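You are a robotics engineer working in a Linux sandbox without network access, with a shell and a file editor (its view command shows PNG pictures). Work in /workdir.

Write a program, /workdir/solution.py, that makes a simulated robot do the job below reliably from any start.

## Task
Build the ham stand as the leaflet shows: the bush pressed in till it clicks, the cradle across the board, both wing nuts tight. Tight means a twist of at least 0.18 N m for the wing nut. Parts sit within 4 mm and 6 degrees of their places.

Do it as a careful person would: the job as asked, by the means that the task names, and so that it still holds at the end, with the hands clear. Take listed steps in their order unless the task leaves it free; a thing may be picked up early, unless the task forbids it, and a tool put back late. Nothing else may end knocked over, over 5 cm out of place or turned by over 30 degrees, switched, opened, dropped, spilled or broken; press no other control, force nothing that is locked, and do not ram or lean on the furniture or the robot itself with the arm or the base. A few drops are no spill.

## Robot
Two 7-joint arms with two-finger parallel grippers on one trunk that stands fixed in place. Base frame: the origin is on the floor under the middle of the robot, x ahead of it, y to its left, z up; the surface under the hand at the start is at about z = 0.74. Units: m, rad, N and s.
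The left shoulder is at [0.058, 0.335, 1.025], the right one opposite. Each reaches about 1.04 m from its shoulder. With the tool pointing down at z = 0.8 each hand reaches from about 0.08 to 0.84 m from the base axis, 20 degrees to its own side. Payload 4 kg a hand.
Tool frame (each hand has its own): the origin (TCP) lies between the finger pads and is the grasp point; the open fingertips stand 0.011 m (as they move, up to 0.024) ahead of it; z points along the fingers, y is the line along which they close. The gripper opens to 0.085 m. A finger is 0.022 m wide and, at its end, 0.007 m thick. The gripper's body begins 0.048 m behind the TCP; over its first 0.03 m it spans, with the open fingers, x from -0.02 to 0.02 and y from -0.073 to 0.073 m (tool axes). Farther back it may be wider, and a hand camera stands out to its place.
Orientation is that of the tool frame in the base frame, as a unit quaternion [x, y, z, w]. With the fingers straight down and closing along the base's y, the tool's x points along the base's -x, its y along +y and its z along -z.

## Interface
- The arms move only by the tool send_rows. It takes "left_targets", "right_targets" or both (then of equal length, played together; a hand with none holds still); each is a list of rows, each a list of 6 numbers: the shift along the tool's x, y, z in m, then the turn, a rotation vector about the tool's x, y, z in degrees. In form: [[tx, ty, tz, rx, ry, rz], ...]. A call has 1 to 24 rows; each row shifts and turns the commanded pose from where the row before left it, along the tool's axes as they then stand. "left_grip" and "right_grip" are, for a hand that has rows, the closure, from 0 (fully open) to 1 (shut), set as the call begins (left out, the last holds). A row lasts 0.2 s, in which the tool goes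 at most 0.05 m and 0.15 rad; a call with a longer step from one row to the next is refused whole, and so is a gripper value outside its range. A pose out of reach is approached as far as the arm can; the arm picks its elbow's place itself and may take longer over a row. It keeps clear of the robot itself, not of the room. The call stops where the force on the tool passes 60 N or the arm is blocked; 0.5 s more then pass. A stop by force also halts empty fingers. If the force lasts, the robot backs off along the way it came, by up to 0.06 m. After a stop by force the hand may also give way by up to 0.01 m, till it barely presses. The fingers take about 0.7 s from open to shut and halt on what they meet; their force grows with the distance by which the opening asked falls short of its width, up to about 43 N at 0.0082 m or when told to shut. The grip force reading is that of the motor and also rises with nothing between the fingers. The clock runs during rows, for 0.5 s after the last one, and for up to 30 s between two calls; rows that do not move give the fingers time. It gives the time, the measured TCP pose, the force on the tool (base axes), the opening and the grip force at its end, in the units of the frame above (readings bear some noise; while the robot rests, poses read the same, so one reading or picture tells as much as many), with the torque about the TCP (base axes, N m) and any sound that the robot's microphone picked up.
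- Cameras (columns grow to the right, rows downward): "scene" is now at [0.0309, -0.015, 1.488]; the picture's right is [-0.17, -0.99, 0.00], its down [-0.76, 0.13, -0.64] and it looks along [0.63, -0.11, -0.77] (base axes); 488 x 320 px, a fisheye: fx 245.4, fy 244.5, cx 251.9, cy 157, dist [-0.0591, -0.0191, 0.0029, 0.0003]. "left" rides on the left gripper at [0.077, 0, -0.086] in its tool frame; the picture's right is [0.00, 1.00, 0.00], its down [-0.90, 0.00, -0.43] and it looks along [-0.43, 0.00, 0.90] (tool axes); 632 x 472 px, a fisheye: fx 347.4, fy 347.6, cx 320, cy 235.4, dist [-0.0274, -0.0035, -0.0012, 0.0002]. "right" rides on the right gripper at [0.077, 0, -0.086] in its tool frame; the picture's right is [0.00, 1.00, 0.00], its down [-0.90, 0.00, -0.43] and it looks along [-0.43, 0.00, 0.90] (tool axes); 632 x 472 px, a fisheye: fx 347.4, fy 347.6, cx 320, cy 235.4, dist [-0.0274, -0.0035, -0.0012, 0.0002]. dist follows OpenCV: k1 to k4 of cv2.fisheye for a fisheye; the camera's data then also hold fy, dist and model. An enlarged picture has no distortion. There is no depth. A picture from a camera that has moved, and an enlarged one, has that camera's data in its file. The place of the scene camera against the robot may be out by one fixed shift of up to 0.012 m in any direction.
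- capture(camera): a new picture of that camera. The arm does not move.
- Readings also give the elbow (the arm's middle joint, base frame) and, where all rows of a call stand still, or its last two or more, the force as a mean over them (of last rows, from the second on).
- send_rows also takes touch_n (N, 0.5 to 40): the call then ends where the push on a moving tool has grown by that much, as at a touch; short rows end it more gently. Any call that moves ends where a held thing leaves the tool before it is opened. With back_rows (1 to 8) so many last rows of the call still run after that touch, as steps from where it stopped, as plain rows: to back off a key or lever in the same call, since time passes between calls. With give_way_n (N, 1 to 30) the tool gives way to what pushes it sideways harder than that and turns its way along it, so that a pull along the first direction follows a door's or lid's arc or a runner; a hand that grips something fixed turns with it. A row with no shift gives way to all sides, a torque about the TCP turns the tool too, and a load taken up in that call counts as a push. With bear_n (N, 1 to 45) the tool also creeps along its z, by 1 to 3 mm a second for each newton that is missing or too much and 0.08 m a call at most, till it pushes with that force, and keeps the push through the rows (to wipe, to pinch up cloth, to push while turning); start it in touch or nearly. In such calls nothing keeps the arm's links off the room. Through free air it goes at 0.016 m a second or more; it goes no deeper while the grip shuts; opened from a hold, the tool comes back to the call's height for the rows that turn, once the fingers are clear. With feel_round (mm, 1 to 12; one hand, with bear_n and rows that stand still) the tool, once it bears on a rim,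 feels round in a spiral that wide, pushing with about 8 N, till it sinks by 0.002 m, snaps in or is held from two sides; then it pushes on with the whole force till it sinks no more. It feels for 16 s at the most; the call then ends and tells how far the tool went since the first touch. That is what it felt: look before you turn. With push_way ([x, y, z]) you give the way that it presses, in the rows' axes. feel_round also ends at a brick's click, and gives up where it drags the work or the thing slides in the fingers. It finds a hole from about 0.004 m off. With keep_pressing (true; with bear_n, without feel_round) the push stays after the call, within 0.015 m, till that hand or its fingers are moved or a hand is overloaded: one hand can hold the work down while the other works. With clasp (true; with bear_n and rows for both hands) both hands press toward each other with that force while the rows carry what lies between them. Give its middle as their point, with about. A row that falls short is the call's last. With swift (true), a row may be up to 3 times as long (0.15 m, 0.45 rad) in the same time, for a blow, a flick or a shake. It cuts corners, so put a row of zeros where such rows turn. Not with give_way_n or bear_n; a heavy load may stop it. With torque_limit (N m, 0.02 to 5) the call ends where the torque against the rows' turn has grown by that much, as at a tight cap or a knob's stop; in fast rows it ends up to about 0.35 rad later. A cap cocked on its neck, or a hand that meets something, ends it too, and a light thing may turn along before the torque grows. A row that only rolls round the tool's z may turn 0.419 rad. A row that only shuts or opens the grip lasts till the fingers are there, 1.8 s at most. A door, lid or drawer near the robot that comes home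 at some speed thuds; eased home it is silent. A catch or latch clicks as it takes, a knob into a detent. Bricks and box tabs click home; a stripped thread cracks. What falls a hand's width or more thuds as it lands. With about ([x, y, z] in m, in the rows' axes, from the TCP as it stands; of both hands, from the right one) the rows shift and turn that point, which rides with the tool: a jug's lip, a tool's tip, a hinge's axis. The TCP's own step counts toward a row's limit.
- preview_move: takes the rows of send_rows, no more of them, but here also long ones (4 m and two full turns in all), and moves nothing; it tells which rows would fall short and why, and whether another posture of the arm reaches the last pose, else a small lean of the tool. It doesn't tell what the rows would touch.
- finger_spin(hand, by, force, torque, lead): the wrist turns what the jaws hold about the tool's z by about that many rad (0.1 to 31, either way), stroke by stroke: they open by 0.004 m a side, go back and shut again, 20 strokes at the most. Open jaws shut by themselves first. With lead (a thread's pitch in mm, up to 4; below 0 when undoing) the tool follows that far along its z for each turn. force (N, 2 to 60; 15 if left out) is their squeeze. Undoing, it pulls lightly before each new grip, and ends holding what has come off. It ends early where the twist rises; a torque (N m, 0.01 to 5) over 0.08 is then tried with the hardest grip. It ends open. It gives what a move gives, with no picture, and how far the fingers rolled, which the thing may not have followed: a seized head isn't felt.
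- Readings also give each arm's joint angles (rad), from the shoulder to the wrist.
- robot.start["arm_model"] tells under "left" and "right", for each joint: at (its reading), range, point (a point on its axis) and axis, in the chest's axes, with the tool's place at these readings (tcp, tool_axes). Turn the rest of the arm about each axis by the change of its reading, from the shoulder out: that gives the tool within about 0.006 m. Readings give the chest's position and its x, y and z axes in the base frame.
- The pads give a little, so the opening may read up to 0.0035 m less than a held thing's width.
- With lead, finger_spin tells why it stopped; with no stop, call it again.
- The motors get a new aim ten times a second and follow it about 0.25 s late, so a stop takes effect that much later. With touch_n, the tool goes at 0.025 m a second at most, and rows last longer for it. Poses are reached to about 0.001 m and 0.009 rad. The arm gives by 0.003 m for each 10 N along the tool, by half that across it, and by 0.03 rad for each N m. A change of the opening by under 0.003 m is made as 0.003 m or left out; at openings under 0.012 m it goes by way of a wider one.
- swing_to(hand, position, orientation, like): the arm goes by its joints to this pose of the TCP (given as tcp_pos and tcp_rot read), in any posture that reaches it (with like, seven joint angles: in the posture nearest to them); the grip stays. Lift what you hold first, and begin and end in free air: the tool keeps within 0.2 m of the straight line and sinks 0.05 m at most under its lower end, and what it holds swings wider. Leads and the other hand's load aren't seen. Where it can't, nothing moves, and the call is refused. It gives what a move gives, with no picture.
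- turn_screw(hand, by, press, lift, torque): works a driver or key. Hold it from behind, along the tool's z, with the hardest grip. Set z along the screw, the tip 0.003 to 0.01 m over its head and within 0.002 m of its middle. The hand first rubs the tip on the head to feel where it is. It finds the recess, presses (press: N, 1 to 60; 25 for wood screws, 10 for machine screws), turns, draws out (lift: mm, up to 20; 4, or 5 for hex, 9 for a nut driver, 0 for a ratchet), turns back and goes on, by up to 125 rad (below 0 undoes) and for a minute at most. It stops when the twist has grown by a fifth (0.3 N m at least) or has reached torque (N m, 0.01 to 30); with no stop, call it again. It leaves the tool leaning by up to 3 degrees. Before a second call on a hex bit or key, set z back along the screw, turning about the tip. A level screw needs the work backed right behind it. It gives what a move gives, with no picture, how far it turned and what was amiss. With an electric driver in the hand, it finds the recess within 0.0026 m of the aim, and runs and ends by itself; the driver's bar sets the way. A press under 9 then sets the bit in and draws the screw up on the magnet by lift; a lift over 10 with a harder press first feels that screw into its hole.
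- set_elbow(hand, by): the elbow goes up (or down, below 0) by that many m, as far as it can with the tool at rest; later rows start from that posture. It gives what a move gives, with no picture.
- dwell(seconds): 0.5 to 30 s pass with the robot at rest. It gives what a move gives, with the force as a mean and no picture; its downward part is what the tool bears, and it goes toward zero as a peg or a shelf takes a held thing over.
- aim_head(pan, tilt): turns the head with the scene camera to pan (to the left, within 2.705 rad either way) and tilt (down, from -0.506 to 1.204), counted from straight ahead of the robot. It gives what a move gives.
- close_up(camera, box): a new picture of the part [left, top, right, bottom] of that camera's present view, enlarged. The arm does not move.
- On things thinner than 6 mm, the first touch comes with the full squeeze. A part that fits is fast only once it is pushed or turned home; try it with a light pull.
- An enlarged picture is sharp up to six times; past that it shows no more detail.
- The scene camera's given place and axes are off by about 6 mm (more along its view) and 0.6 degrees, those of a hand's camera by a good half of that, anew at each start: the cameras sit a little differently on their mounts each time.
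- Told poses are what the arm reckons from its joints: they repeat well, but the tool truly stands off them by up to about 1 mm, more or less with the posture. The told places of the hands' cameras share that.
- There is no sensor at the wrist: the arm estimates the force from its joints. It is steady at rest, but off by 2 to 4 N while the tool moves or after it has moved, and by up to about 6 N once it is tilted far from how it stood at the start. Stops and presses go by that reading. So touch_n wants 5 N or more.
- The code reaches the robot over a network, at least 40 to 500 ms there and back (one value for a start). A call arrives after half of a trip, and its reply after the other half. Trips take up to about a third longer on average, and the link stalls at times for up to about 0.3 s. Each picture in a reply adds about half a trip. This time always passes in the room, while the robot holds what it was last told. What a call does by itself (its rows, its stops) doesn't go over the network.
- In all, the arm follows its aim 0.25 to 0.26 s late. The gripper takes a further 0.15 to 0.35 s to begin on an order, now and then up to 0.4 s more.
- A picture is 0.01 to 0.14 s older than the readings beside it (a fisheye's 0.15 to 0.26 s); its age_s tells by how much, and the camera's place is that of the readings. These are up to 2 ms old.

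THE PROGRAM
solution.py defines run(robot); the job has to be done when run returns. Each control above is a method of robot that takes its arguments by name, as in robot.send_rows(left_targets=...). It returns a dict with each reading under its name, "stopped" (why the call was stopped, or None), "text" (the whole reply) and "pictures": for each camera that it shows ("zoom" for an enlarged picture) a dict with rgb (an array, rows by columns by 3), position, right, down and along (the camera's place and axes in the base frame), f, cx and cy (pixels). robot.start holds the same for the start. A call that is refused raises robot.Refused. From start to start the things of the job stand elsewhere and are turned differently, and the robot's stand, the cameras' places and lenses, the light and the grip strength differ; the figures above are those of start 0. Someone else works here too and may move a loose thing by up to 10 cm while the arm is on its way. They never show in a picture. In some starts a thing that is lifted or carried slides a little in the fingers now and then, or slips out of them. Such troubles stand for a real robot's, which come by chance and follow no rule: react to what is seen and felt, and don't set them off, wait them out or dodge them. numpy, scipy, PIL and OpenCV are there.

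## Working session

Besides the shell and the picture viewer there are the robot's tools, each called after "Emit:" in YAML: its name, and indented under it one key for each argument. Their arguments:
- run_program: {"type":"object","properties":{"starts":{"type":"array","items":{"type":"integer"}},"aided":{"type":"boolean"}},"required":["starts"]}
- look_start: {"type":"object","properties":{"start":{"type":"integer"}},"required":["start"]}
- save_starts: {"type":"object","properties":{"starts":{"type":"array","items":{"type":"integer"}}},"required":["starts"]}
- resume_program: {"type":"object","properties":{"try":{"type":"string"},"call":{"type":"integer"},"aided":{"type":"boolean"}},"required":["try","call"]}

Start 0 reads:
clock: 0.0
left_tcp_pos: [0.533, 0.2333, 1.0056]
left_tcp_rot: [0.0, 1.0, 0.0, 0.001]
left_wrist_force: [0.0, 0.0, 0.0]
left_moment: [0.0, 0.0, 0.0]
left_width: 0.0851
left_finger_force: 0.0
left_joint angles: [-0.389, 0.675, -1.089, 1.391, 0.595, 1.426, 2.452]
left_elbow: [0.296, 0.436, 1.3569]
right_tcp_pos: [0.4578, -0.2933, 1.0517]
right_tcp_rot: [0.0, 1.0, 0.0, 0.0]
right_wrist_force: [0.0, 0.0, 0.0]
right_moment: [0.0, 0.0, 0.0]
right_width: 0.0851
right_finger_force: 0.1
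right_joint angles: [-0.768, 0.627, -1.485, 1.555, 0.625, 1.532, 2.417]
right_elbow: [0.226, -0.506, 1.3689]
chest position: [0.0001, 0.0, 1.0249]
chest axes: [[1.0, -0.0004, 0.0], [0.0004, 1.0, 0.0], [0.0, 0.0, 1.0]]
head pan, tilt: [-0.171, 0.876]
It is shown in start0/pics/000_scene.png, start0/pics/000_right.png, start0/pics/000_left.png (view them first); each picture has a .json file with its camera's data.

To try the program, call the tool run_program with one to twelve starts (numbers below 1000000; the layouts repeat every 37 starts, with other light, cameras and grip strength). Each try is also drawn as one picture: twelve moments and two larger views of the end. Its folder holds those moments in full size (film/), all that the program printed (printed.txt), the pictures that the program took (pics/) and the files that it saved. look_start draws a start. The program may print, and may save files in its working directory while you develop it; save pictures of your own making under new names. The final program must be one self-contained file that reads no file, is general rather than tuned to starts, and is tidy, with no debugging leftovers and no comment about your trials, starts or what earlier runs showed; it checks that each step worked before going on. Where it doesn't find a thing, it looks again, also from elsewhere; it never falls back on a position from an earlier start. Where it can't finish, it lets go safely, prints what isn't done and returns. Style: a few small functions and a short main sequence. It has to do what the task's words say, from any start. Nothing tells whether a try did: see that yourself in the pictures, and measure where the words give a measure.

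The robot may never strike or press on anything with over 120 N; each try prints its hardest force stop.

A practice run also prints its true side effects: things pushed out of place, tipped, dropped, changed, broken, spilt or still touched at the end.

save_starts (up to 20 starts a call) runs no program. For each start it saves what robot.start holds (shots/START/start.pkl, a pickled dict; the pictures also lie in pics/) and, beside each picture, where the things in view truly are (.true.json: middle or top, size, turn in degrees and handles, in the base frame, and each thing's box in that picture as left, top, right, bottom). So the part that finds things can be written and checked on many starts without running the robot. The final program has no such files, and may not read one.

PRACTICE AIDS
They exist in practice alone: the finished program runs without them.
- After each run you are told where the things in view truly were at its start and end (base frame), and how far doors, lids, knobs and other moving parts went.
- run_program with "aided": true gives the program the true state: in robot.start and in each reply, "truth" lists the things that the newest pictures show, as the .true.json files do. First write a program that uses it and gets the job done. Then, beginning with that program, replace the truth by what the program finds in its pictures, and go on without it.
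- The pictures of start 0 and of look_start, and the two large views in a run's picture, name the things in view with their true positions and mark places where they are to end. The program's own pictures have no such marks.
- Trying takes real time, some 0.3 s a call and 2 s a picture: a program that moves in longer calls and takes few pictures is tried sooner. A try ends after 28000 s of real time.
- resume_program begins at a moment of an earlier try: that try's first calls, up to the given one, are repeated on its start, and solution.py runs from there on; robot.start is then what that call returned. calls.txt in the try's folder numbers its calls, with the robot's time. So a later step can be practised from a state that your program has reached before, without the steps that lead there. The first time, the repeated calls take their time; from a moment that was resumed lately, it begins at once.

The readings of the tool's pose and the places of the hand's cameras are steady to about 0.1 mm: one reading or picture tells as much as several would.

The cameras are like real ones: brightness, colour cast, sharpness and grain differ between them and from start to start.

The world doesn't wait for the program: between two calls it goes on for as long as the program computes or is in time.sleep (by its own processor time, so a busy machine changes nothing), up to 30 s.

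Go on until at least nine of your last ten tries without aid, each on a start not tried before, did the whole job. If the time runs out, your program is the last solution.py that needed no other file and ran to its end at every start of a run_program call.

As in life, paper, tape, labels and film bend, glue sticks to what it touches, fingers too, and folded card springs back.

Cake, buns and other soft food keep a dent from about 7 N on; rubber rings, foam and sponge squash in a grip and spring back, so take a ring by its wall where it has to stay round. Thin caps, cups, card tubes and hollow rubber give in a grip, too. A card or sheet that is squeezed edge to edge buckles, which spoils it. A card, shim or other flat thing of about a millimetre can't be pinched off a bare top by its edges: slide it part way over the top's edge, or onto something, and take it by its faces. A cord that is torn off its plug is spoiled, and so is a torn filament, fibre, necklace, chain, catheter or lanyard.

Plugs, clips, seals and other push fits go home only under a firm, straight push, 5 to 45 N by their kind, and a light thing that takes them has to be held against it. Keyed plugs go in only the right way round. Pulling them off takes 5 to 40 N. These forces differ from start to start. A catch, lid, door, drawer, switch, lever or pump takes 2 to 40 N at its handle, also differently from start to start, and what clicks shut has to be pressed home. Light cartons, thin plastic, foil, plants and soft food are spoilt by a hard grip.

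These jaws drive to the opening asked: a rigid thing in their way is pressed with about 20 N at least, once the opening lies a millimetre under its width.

```bash
cd /workdir; ls -laR . | head -50; cat start0/pics/*.json; nproc; free -g; python3 -c "import cv2, scipy, numpy; print(cv2.__version__, scipy.__version__, numpy.__version__)"
```

```text
.:
total 16
drwxr-xr-x  4 agent agent 4096 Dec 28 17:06 .
drwxr-xr-x 22 root  root  4096 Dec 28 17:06 ..
drwxr-xr-x  2 agent agent 4096 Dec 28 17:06 pics
drwxr-xr-x  3 agent agent 4096 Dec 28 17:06 start0

./pics:
total 8
drwxr-xr-x 2 agent agent 4096 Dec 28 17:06 .
drwxr-xr-x 4 agent agent 4096 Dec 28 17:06 ..

./start0:
total 12
drwxr-xr-x 3 agent agent 4096 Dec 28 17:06 .
drwxr-xr-x 4 agent agent 4096 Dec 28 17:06 ..
drwxr-xr-x 2 agent agent 4096 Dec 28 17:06 pics

./start0/pics:
total 1176
drwxr-xr-x 2 agent agent   4096 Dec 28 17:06 .
drwxr-xr-x 3 agent agent   4096 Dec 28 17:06 ..
-rw-r--r-- 1 agent agent    272 Jan  1  1970 000_left.json
-rw-r--r-- 1 agent agent 471438 Jan  1  1970 000_left.png
-rw-r--r-- 1 agent agent    274 Jan  1  1970 000_right.json
-rw-r--r-- 1 agent agent 434022 Jan  1  1970 000_right.png
-rw-r--r-- 1 agent agent    272 Jan  1  1970 000_scene.json
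-rw-r--r-- 1 agent agent 272065 Jan  1  1970 000_scene.png
{"position": [0.4557, 0.2326, 1.0915], "right": [-0.0006, 1.0, 0.001], "down": [0.9021, 0.0001, 0.4314], "along": [0.4314, 0.0012, -0.9021], "f": 347.4, "cx": 320.0, "cy": 235.4, "fy": 347.6, "dist": [-0.0274, -0.0035, -0.0012, 0.0002], "model": "fisheye", "age_s": 0.227}{"position": [0.3808, -0.2929, 1.1381], "right": [-0.0019, 1.0, 0.0009], "down": [0.9025, 0.0013, 0.4307], "along": [0.4307, 0.0016, -0.9025], "f": 347.4, "cx": 320.0, "cy": 235.4, "fy": 347.6, "dist": [-0.0274, -0.0035, -0.0012, 0.0002], "model": "fisheye", "age_s": 0.244}{"position": [0.0309, -0.015, 1.488], "right": [-0.1703, -0.9854, 0.0], "down": [-0.7572, 0.1309, -0.64], "along": [0.6306, -0.109, -0.7684], "f": 245.4, "cx": 251.9, "cy": 157.0, "fy": 244.5, "dist": [-0.0591, -0.0191, 0.0029, 0.0003], "model": "fisheye", "age_s": 0.222}2
               total        used        free      shared  buff/cache   available
Mem:               3           0           3           0           0           3
Swap:              0           0           0
4.12.0 1.16.1 2.3.5
```

View /workdir/start0/pics/000_scene.png

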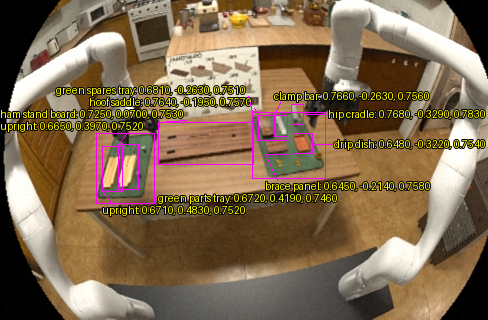

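View /workdir/start0/pics/000_right.png

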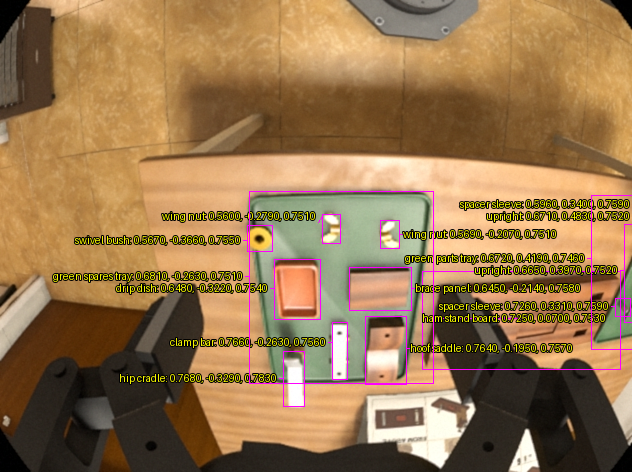

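View /workdir/start0/pics/000_left.png

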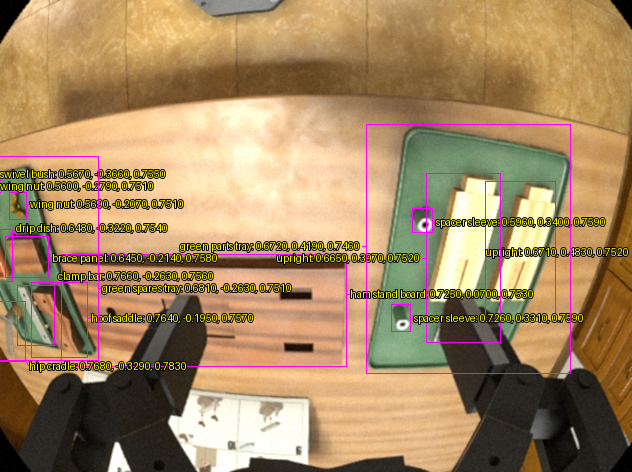

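Emit:
save_starts:
  starts: [0,1,2,3,4,5,6,7,8,9,10,11,12,13,14,15,16,17,18,19]

```text
shots/0: start.pkl, pics/000_scene.true.json, pics/000_right.true.json, pics/000_left.true.json
shots/1: start.pkl, pics/000_scene.true.json, pics/000_right.true.json, pics/000_left.true.json
shots/2: start.pkl, pics/000_scene.true.json, pics/000_right.true.json, pics/000_left.true.json
shots/3: start.pkl, pics/000_scene.true.json, pics/000_right.true.json, pics/000_left.true.json
shots/4: start.pkl, pics/000_scene.true.json, pics/000_right.true.json, pics/000_left.true.json
shots/5: start.pkl, pics/000_scene.true.json, pics/000_right.true.json, pics/000_left.true.json
shots/6: start.pkl, pics/000_scene.true.json, pics/000_right.true.json, pics/000_left.true.json
shots/7: start.pkl, pics/000_scene.true.json, pics/000_right.true.json, pics/000_left.true.json
shots/8: start.pkl, pics/000_scene.true.json, pics/000_right.true.json, pics/000_left.true.json
shots/9: start.pkl, pics/000_scene.true.json, pics/000_right.true.json, pics/000_left.true.json
shots/10: start.pkl, pics/000_scene.true.json, pics/000_right.true.json, pics/000_left.true.json
shots/11: start.pkl, pics/000_scene.true.json, pics/000_right.true.json, pics/000_left.true.json
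shots/12: start.pkl, pics/000_scene.true.json, pics/000_right.true.json, pics/000_left.true.json
shots/13: start.pkl, pics/000_scene.true.json, pics/000_right.true.json, pics/000_left.true.json
shots/14: start.pkl, pics/000_scene.true.json, pics/000_right.true.json, pics/000_left.true.json
shots/15: start.pkl, pics/000_scene.true.json, pics/000_right.true.json, pics/000_left.true.json
shots/16: start.pkl, pics/000_scene.true.json, pics/000_right.true.json, pics/000_left.true.json
shots/17: start.pkl, pics/000_scene.true.json, pics/000_right.true.json, pics/000_left.true.json
shots/18: start.pkl, pics/000_scene.true.json, pics/000_right.true.json, pics/000_left.true.json
shots/19: start.pkl, pics/000_scene.true.json, pics/000_right.true.json, pics/000_left.true.json
```

```bash
cd /workdir; cat > solution.py <<'EOF'
import numpy as np
from PIL import Image
def run(robot):
    print({k:v for k,v in robot.start.items() if k not in ('pictures',)})
    r = robot.close_up(camera="scene", box=[160,40,265,120])
    print(r['text'])
    print({k:v for k,v in r['pictures']['zoom'].items() if k!='rgb'}, r['pictures']['zoom']['rgb'].shape)
    r = robot.close_up(camera="scene", box=[160,40,215,85])
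    r = robot.close_up(camera="scene", box=[210,40,265,85])
    r = robot.close_up(camera="scene", box=[160,75,215,120])
    r = robot.close_up(camera="scene", box=[210,75,265,120])
    r = robot.close_up(camera="scene", box=[150,100,265,180])
    r = robot.close_up(camera="scene", box=[245,95,335,185])
    r = robot.close_up(camera="scene", box=[85,125,165,205])
    r = robot.close_up(camera="right", box=[240,180,440,410])
    r = robot.close_up(camera="left", box=[360,120,580,380])
    r = robot.close_up(camera="left", box=[100,230,360,380])
EOF
```

```text
(no output)
```

Emit:
run_program:
  starts: [0]
  aided: true

```text
start 0: the program ran to its end; ended at 4 s after 11 calls; force stops 0; side effects: none; picture: runs/002_start0/film.png
truly, at the start (base frame, m): ham stand board middle [0.725, 0.07, 0.753], turned -90.0 degrees; upright middle [0.671, 0.483, 0.752], turned -94.0 degrees; spacer sleeve middle [0.596, 0.34, 0.759], turned -94.0 degrees; upright middle [0.665, 0.397, 0.752], turned -94.0 degrees; spacer sleeve middle [0.726, 0.331, 0.759], turned -94.0 degrees; brace panel middle [0.645, -0.214, 0.758], turned 112.0 degrees; hoof saddle middle [0.764, -0.195, 0.757], turned -88.0 degrees; clamp bar middle [0.766, -0.263, 0.756], turned -88.0 degrees; hip cradle middle [0.768, -0.329, 0.783], turned -88.0 degrees; drip dish middle [0.648, -0.322, 0.754], turned 2.0 degrees; wing nut middle [0.569, -0.207, 0.751], turned -165.0 degrees; wing nut middle [0.56, -0.279, 0.751], turned -5.0 degrees; swivel bush middle [0.567, -0.366, 0.755], turned 13.0 degrees; green parts tray middle [0.672, 0.419, 0.746], turned -94.0 degrees; green spares tray middle [0.681, -0.263, 0.751], turned -88.0 degrees
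truly, at the end (base frame, m): ham stand board middle [0.725, 0.07, 0.753], turned -90.0 degrees; upright middle [0.671, 0.483, 0.752], turned -94.0 degrees; spacer sleeve middle [0.596, 0.34, 0.759], turned -94.0 degrees; upright middle [0.665, 0.397, 0.752], turned -94.0 degrees; spacer sleeve middle [0.726, 0.331, 0.759], turned -94.0 degrees; brace panel middle [0.645, -0.214, 0.758], turned 112.0 degrees; hoof saddle middle [0.764, -0.195, 0.757], turned -88.0 degrees; clamp bar middle [0.766, -0.263, 0.756], turned -88.0 degrees; hip cradle middle [0.768, -0.329, 0.783], turned -88.0 degrees; drip dish middle [0.648, -0.322, 0.754], turned 2.0 degrees; wing nut middle [0.569, -0.207, 0.751], turned -165.0 degrees; wing nut middle [0.56, -0.279, 0.751], turned -5.0 degrees; swivel bush middle [0.567, -0.366, 0.755], turned 13.0 degrees; green parts tray middle [0.672, 0.419, 0.746], turned -94.0 degrees; green spares tray middle [0.681, -0.263, 0.751], turned -88.0 degrees
op_z': [0.744, 0.759]}, {'name': 'wing nut', 'centre': [0.56, -0.279, 0.751], 'size': [0.038, 0.015, 0.02], 'yaw': -5.0, 'tilt': 90, 'foot_top_z': [0.744, 0.759]}, {'name': 'swivel bush', 'centre': [0.567, -0.366, 0.755], 'size': [0.03, 0.03, 0.023], 'yaw': 13.0, 'tilt': 0, 'foot_top_z': [0.744, 0.767]}, {'name': 'green parts tray', 'centre': [0.672, 0.419, 0.746], 'size': [0.225, 0.33, 0.013], 'yaw': -94.0, 'tilt': 0, 'foot_top_z': [0.74, 0.753]}, {'name': 'green spares tray', 'centre': [0.681, -0.263, 0.751], 'size': [0.225, 0.33, 0.022], 'yaw': -88.0, 'tilt': 0, 'foot_top_z': [0.74, 0.762]}], 'arm_model': {'left': {'at': [-0.38868, 0.67492, -1.08961, 1.3905, 0.59498, 1.42524, 2.45184], 'range': [[-3.05433, 3.05433], [-2.19911, 2.19911], [-3.05433, 3.05433], [0.03491, 2.53073], [-3.05433, 3.05433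], [-2.04204, 2.04204], [-3.05433, 3.05433]], 'point': [[0.06, 0.33, -0.1284], [0.058, 0.335, 0.0], [0.1772, 0.3907, 0.1643], [0.2959, 0.4361, 0.3321], [0.452, 0.3004, 0.3055], [0.5327, 0.2336, 0.2902], [0.5327, 0.2335, 0.1227]], 'axis': [[0.0, 0.0, -1.0], [-0.379, 0.9254, 0.0], [0.5782, 0.2368, 0.7808], [0.4651, 0.6906, -0.5539], [0.7631, -0.6299, -0.1444], [0.6367, 0.7712, 0.0008], [0.0011, 0.0002, -1.0]], 'slides': [False, False, False, False, False, False, False], 'tcp': [0.5329, 0.2335, -0.0193], 'tool_axes': [[-1.0, 0.0004, -0.0011], [0.0004, 1.0, 0.0002], [0.0011, 0.0002, -1.0]]}, 'right': {'at': [-0.76725, 0.6264, -1.4851, 1.55561, 0.62448, 1.53222, 2.41746], 'range': [[-3.05433, 3.05433], [-2.19911, 2.19911], [-3.05433, 3.05433], [0.03491, 2.53073], [-3.05433, 3.05433], [-2.04204, 2.04204], [-3.05433, 3.05433]], 'point': [[0.06, -0.33, -0.1284], [0.0563, -0.3339, 0.0], [0.1406, -0.4241, 0.1704], [0.2261, -0.5057, 0.3446], [0.3786, -0.3636, 0.3404], [0.4577, -0.2933, 0.3364], [0.4577, -0.2931, 0.1689]], 'axis': [[0.0, 0.0, 1.0], [0.6942, 0.7198, 0.0], [-0.422, 0.407, -0.8101], [-0.5216, 0.6219, 0.5841], [-0.7478, -0.6628, 0.0379], [-0.6633, 0.7484, -0.0001], [-0.0006, -0.0004, 1.0]], 'slides': [False, False, False, False, False, False, False], 'tcp': [0.4578, -0.293, 0.0269], 'tool_axes': [[-1.0, -0.001, -0.0006], [-0.001, 1.0, 0.0004], [0.0006, 0.0004, -1.0]]}}}
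3.96 times; it has an f, cx and cy of its own
{'position': array([ 0.0309, -0.015 ,  1.488 ]), 'right': array([-0.1699, -0.9855,  0.    ]), 'down': array([-0.7572,  0.1305, -0.64  ]), 'along': array([ 0.6306, -0.1087, -0.7684]), 'f': 971.5, 'cx': 430.7, 'cy': 593.1, 'age_s': 0.239} (488, 488, 3)
```

```bash
cd /workdir; ls -R runs | head -80; cat runs/002_start0/printed.txt | head -c 6000; cat shots/0/pics/000_scene.true.json
```

```text
runs:
002_start0

runs/002_start0:
calls.txt
film
film.png
pics
printed.txt
solution.py

runs/002_start0/film:
00_0s.png
01_0s.png
02_0s.png
03_0s.png
04_0s.png
05_0s.png
06_4s.png
07_4s.png
08_4s.png
09_4s.png
10_4s.png
11_4s.png

runs/002_start0/pics:
000_left.json
000_left.png
000_right.json
000_right.png
000_scene.json
000_scene.png
001_zoom.json
001_zoom.png
002_zoom.json
002_zoom.png
003_zoom.json
003_zoom.png
004_zoom.json
004_zoom.png
005_zoom.json
005_zoom.png
006_zoom.json
006_zoom.png
007_zoom.json
007_zoom.png
008_zoom.json
008_zoom.png
009_zoom.json
009_zoom.png
010_zoom.json
010_zoom.png
011_zoom.json
011_zoom.png
{'stopped': None, 'text': 'clock: 0.0\nleft_tcp_pos: [0.533, 0.2333, 1.0056]\nleft_tcp_rot: [0.0, 1.0, 0.0, 0.001]\nleft_wrist_force: [0.0, 0.0, 0.0]\nleft_moment: [0.0, 0.0, 0.0]\nleft_width: 0.0851\nleft_finger_force: 0.0\nleft_joint angles: [-0.389, 0.675, -1.089, 1.391, 0.595, 1.426, 2.452]\nleft_elbow: [0.296, 0.436, 1.3569]\nright_tcp_pos: [0.4578, -0.2933, 1.0517]\nright_tcp_rot: [0.0, 1.0, 0.0, 0.0]\nright_wrist_force: [0.0, 0.0, 0.0]\nright_moment: [0.0, 0.0, 0.0]\nright_width: 0.0851\nright_finger_force: 0.1\nright_joint angles: [-0.768, 0.627, -1.485, 1.555, 0.625, 1.532, 2.417]\nright_elbow: [0.226, -0.506, 1.3689]\nchest position: [0.0001, 0.0, 1.0249]\nchest axes: [[1.0, -0.0004, 0.0], [0.0004, 1.0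, 0.0], [0.0, 0.0, 1.0]]\nhead pan, tilt: [-0.171, 0.876]', 'clock': 0.0, 'left_tcp_pos': [0.533, 0.2333, 1.0056], 'left_tcp_rot': [0.0, 1.0, 0.0, 0.001], 'left_wrist_force': [0.0, 0.0, 0.0], 'left_moment': [0.0, 0.0, 0.0], 'left_width': 0.0851, 'left_finger_force': 0.0, 'left_joint angles': [-0.389, 0.675, -1.089, 1.391, 0.595, 1.426, 2.452], 'left_elbow': [0.296, 0.436, 1.3569], 'right_tcp_pos': [0.4578, -0.2933, 1.0517], 'right_tcp_rot': [0.0, 1.0, 0.0, 0.0], 'right_wrist_force': [0.0, 0.0, 0.0], 'right_moment': [0.0, 0.0, 0.0], 'right_width': 0.0851, 'right_finger_force': 0.1, 'right_joint angles': [-0.768, 0.627, -1.485, 1.555, 0.625, 1.532, 2.417], 'right_elbow': [0.226, -0.506, 1.3689], 'chest position': [0.0001, 0.0, 1.0249], 'chest axes': [[1.0, -0.0004, 0.0], [0.0004, 1.0, 0.0], [0.0, 0.0, 1.0]], 'head pan, tilt': [-0.171, 0.876], 'truth': [{'name': 'ham stand board', 'centre': [0.725, 0.07, 0.753], 'size': [0.38, 0.15, 0.027], 'yaw': -90.0, 'tilt': 0, 'foot_top_z': [0.74, 0.767]}, {'name': 'upright', 'centre': [0.671, 0.483, 0.752], 'size': [0.056, 0.016, 0.232], 'yaw': -94.0, 'tilt': 90, 'foot_top_z': [0.744, 0.76]}, {'name': 'spacer sleeve', 'centre': [0.596, 0.34, 0.759], 'size': [0.015, 0.015, 0.03], 'yaw': -94.0, 'tilt': 0, 'foot_top_z': [0.744, 0.774]}, {'name': 'upright', 'centre': [0.665, 0.397, 0.752], 'size': [0.056, 0.016, 0.232], 'yaw': -94.0, 'tilt': 90, 'foot_top_z': [0.744, 0.76]}, {'name': 'spacer sleeve', 'centre': [0.726, 0.331, 0.759], 'size': [0.015, 0.015, 0.03], 'yaw': -94.0, 'tilt': 0, 'foot_top_z': [0.744, 0.774]}, {'name': 'brace panel', 'centre': [0.645, -0.214, 0.758], 'size': [0.012, 0.079, 0.058], 'yaw': 112.0, 'tilt': 90, 'foot_top_z': [0.752, 0.764]}, {'name': 'hoof saddle', 'centre': [0.764, -0.195, 0.757], 'size': [0.05, 0.12,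 0.026], 'yaw': -88.0, 'tilt': 0, 'foot_top_z': [0.744, 0.77]}, {'name': 'clamp bar', 'centre': [0.766, -0.263, 0.756], 'size': [0.022, 0.12, 0.008], 'yaw': -88.0, 'tilt': 0, 'foot_top_z': [0.752, 0.76]}, {'name': 'hip cradle', 'centre': [0.768, -0.329, 0.783], 'size': [0.022, 0.108, 0.076], 'yaw': -88.0, 'tilt': 0, 'foot_top_z': [0.745, 0.821]}, {'name': 'drip dish', 'centre': [0.648, -0.322, 0.754], 'size': [0.086, 0.056, 0.021], 'yaw': 2.0, 'tilt': 0, 'foot_top_z': [0.744, 0.765]}, {'name': 'wing nut', 'centre': [0.569, -0.207, 0.751], 'size': [0.038, 0.015, 0.02], 'yaw': -165.0, 'tilt': 90, 'foot_top_z': [0.744, 0.759]}, {'name': 'wing nut', 'centre': [0.56, -0.279, 0.751], 'size': [0.038, 0.015, 0.02], 'yaw': -5.0, 'tilt': 90, 'foot_top_z': [0.744, 0.759]}, {'name': 'swivel bush', 'centre': [0.567, -0.366, 0.755], 'size': [0.03, 0.03, 0.023], 'yaw': 13.0, 'tilt': 0, 'foot_top_z': [0.744, 0.767]}, {'name': 'green parts tray', 'centre': [0.672, 0.419, 0.746], 'size': [0.225, 0.33, 0.013], 'yaw': -94.0, 'tilt': 0, 'foot_top_z': [0.74, 0.753]}, {'name': 'green spares tray', 'centre': [0.681, -0.263, 0.751], 'size': [0.225, 0.33, 0.022], 'yaw': -88.0, 'tilt': 0, 'foot_top_z': [0.74, 0.762]}], 'arm_model': {'left': {'at': [-0.38868, 0.67492, -1.08961, 1.3905, 0.59498, 1.42524, 2.45184], 'range': [[-3.05433, 3.05433], [-2.19911, 2.19911], [-3.05433, 3.05433], [0.03491, 2.53073], [-3.05433, 3.05433], [-2.04204, 2.04204], [-3.05433, 3.05433]], 'point': [[0.06, 0.33, -0.1284], [0.058, 0.335, 0.0], [0.1772, 0.3907, 0.1643], [0.2959, 0.4361, 0.3321], [0.452, 0.3004, 0.3055], [0.5327, 0.2336, 0.2902], [0.5327, 0.2335, 0.1227]], 'axis': [[0.0, 0.0, -1.0], [-0.379, 0.9254, 0.0], [0.5782, 0.2368, 0.7808], [0.4651, 0.6906, -0.5539], [0.7631, -0.6299, -0.1444], [0.6367, 0.7712, 0.0008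], [0.0011, 0.0002, -1.0]], 'slides': [False, False, False, False, False, False, False], 'tcp': [0.5329, 0.2335, -0.0193], 'tool_axes': [[-1.0, 0.0004, -0.0011], [0.0004, 1.0, 0.0002], [0.0011, 0.0002, -1.0]]}, 'right': {'at': [-0.76725, 0.6264, -1.4851, 1.55561, 0.62448, 1.53222, 2.41746], 'range': [[-3.05433, 3.05433], [-2.19911, 2.19911], [-3.05433, 3.05433], [0.03491, 2.53073], [-3.05433, 3.05433], [-2.04204, 2.04204], [-3.05433, 3.05433]], 'point': [[0.06, -0.33, -0.1284], [0.0563, -0.3339, 0.0], [0.1406, -0.4241, 0.1704], [0.2261, -0.5057, 0.3446], [0.3786, -0.3636, 0.3404], [0.4577, -0.2933, 0.3364], [0.4577, -0.2931, 0.1689]], 'axis': [[0.0, 0.0, 1.0], [0.6942, 0.7198, 0.0], [-0.422, 0.407, -0.8101], [-0.5216, 0.6219, 0.5841], [-0.7478, -0.6628, 0.0379], [-0.6633, 0.7484, -0.0001], [-0.0006, -0.0004, 1.0]], 'slides': [False, False, False, False, False, False, False], 'tcp': [0.4578, -0.293, 0.0269], 'tool_axes': [[-1.0, -0.001, -0.0006], [-0.001, 1.0, 0.0004], [0.0006, 0.0004, -1.0]]}}}
3.96 times; it has an f, cx and cy of its own
{'position': array([ 0.0309, -0.015 ,  1.488 ]), 'right': array([-0.1699, -0.9855,  0.    ]), 'down': array([-0.7572,  0.1305, -0.64  ]), 'along': array([ 0.6306, -0.1087, -0.7684]), 'f': 971.5, 'cx': 430.7, 'cy': 593.1, 'age_s': 0.239} (488, 488, 3)
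{"time_s": 0.0, "things": [{"name": "ham stand board", "centre": [0.725, 0.07, 0.753], "size": [0.38, 0.15, 0.027], "yaw": -90.0, "tilt": 0, "foot_top_z": [0.74, 0.767], "box": [158, 122, 253, 164]}, {"name": "upright", "centre": [0.671, 0.483, 0.752], "size": [0.056, 0.016, 0.232], "yaw": -94.0, "tilt": 90, "foot_top_z": [0.744, 0.76], "box": [102, 146, 122, 191]}, {"name": "spacer sleeve", "centre": [0.596, 0.34, 0.759], "size": [0.015, 0.015, 0.03], "yaw": -94.0, "tilt": 0, "foot_top_z": [0.744, 0.774]}, {"name": "upright", "centre": [0.665, 0.397, 0.752], "size": [0.056, 0.016, 0.232], "yaw": -94.0, "tilt": 90, "foot_top_z": [0.744, 0.76], "box": [118, 144, 138, 189]}, {"name": "spacer sleeve", "centre": [0.726, 0.331, 0.759], "size": [0.015, 0.015, 0.03], "yaw": -94.0, "tilt": 0, "foot_top_z": [0.744, 0.774]}, {"name": "brace panel", "centre": [0.645, -0.214, 0.758], "size": [0.012, 0.079, 0.058], "yaw": 112.0, "tilt": 90, "foot_top_z": [0.752, 0.764], "box": [265, 140, 289, 154]}, {"name": "hoof saddle", "centre": [0.764, -0.195, 0.757], "size": [0.05, 0.12, 0.026], "yaw": -88.0, "tilt": 0, "foot_top_z": [0.744, 0.77], "box": [258, 115, 275, 140]}, {"name": "clamp bar", "centre": [0.766, -0.263, 0.756], "size": [0.022, 0.12, 0.008], "yaw": -88.0, "tilt": 0, "foot_top_z": [0.752, 0.76], "box": [274, 115, 287, 136]}, {"name": "hip cradle", "centre": [0.768, -0.329, 0.783], "size": [0.022, 0.108, 0.076], "yaw": -88.0, "tilt": 0, "foot_top_z": [0.745, 0.821], "box": [291, 104, 303, 124]}, {"name": "drip dish", "centre": [0.648, -0.322, 0.754], "size": [0.086, 0.056, 0.021], "yaw": 2.0, "tilt": 0, "foot_top_z": [0.744, 0.765], "box": [293, 133, 312, 153]}, {"name": "wing nut", "centre": [0.569, -0.207, 0.751], "size": [0.038, 0.015, 0.02], "yaw": -165.0, "tilt": 90, "foot_top_z":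 [0.744, 0.759]}, {"name": "wing nut", "centre": [0.56, -0.279, 0.751], "size": [0.038, 0.015, 0.02], "yaw": -5.0, "tilt": 90, "foot_top_z": [0.744, 0.759]}, {"name": "swivel bush", "centre": [0.567, -0.366, 0.755], "size": [0.03, 0.03, 0.023], "yaw": 13.0, "tilt": 0, "foot_top_z": [0.744, 0.767]}, {"name": "green parts tray", "centre": [0.672, 0.419, 0.746], "size": [0.225, 0.33, 0.013], "yaw": -94.0, "tilt": 0, "foot_top_z": [0.74, 0.753], "box": [96, 133, 154, 203]}, {"name": "green spares tray", "centre": [0.681, -0.263, 0.751], "size": [0.225, 0.33, 0.022], "yaw": -88.0, "tilt": 0, "foot_top_z": [0.74, 0.762], "box": [252, 112, 325, 178]}]}
```

View /workdir/runs/002_start0/film.png

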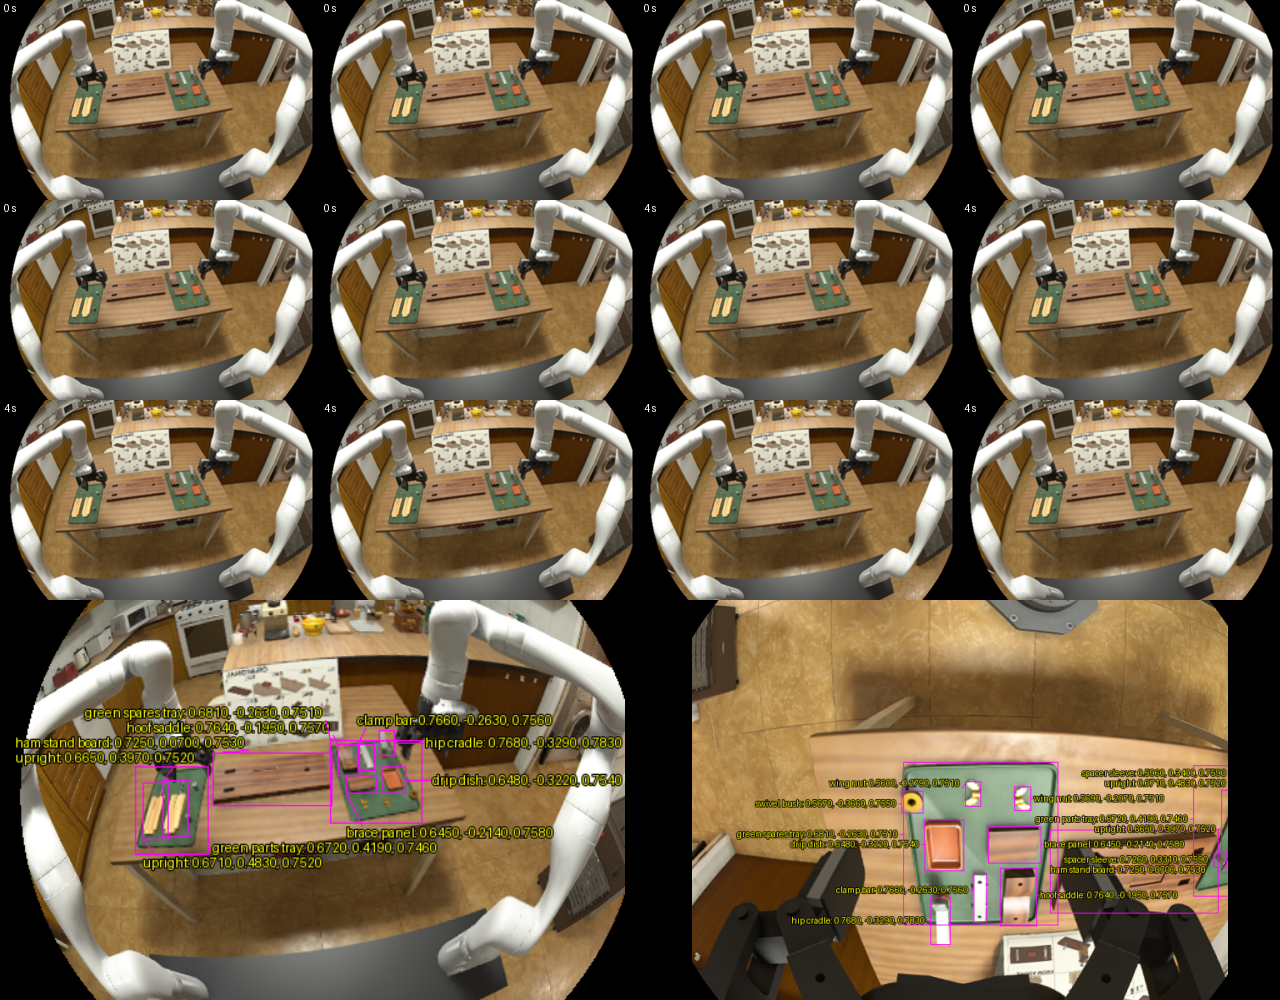

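```bash
cd /workdir; mkdir -p tools view; cat > tools/mont.py <<'EOF'
import sys
from PIL import Image
# mont.py out cols scale files...
out, cols, scale = sys.argv[1], int(sys.argv[2]), float(sys.argv[3])
ims=[Image.open(f).convert('RGB') for f in sys.argv[4:]]
ims=[i.resize((int(i.width*scale),int(i.height*scale)),Image.LANCZOS) for i in ims]
w=max(i.width for i in ims);h=max(i.height for i in ims)
rows=(len(ims)+cols-1)//cols
M=Image.new('RGB',(w*cols,h*rows))
for k,i in enumerate(ims): M.paste(i,((k%cols)*w,(k//cols)*h))
M.save(out)
EOF
P=runs/002_start0/pics; python3 tools/mont.py view/a.png 2 1.4 $P/00[2-5]_zoom.png;  python3 tools/mont.py view/b.png 3 1 $P/00[6-9]_zoom.png $P/01[01]_zoom.png; python3 tools/mont.py view/c.png 1 2 $P/001_zoom.png
```

```text
(no output)
```

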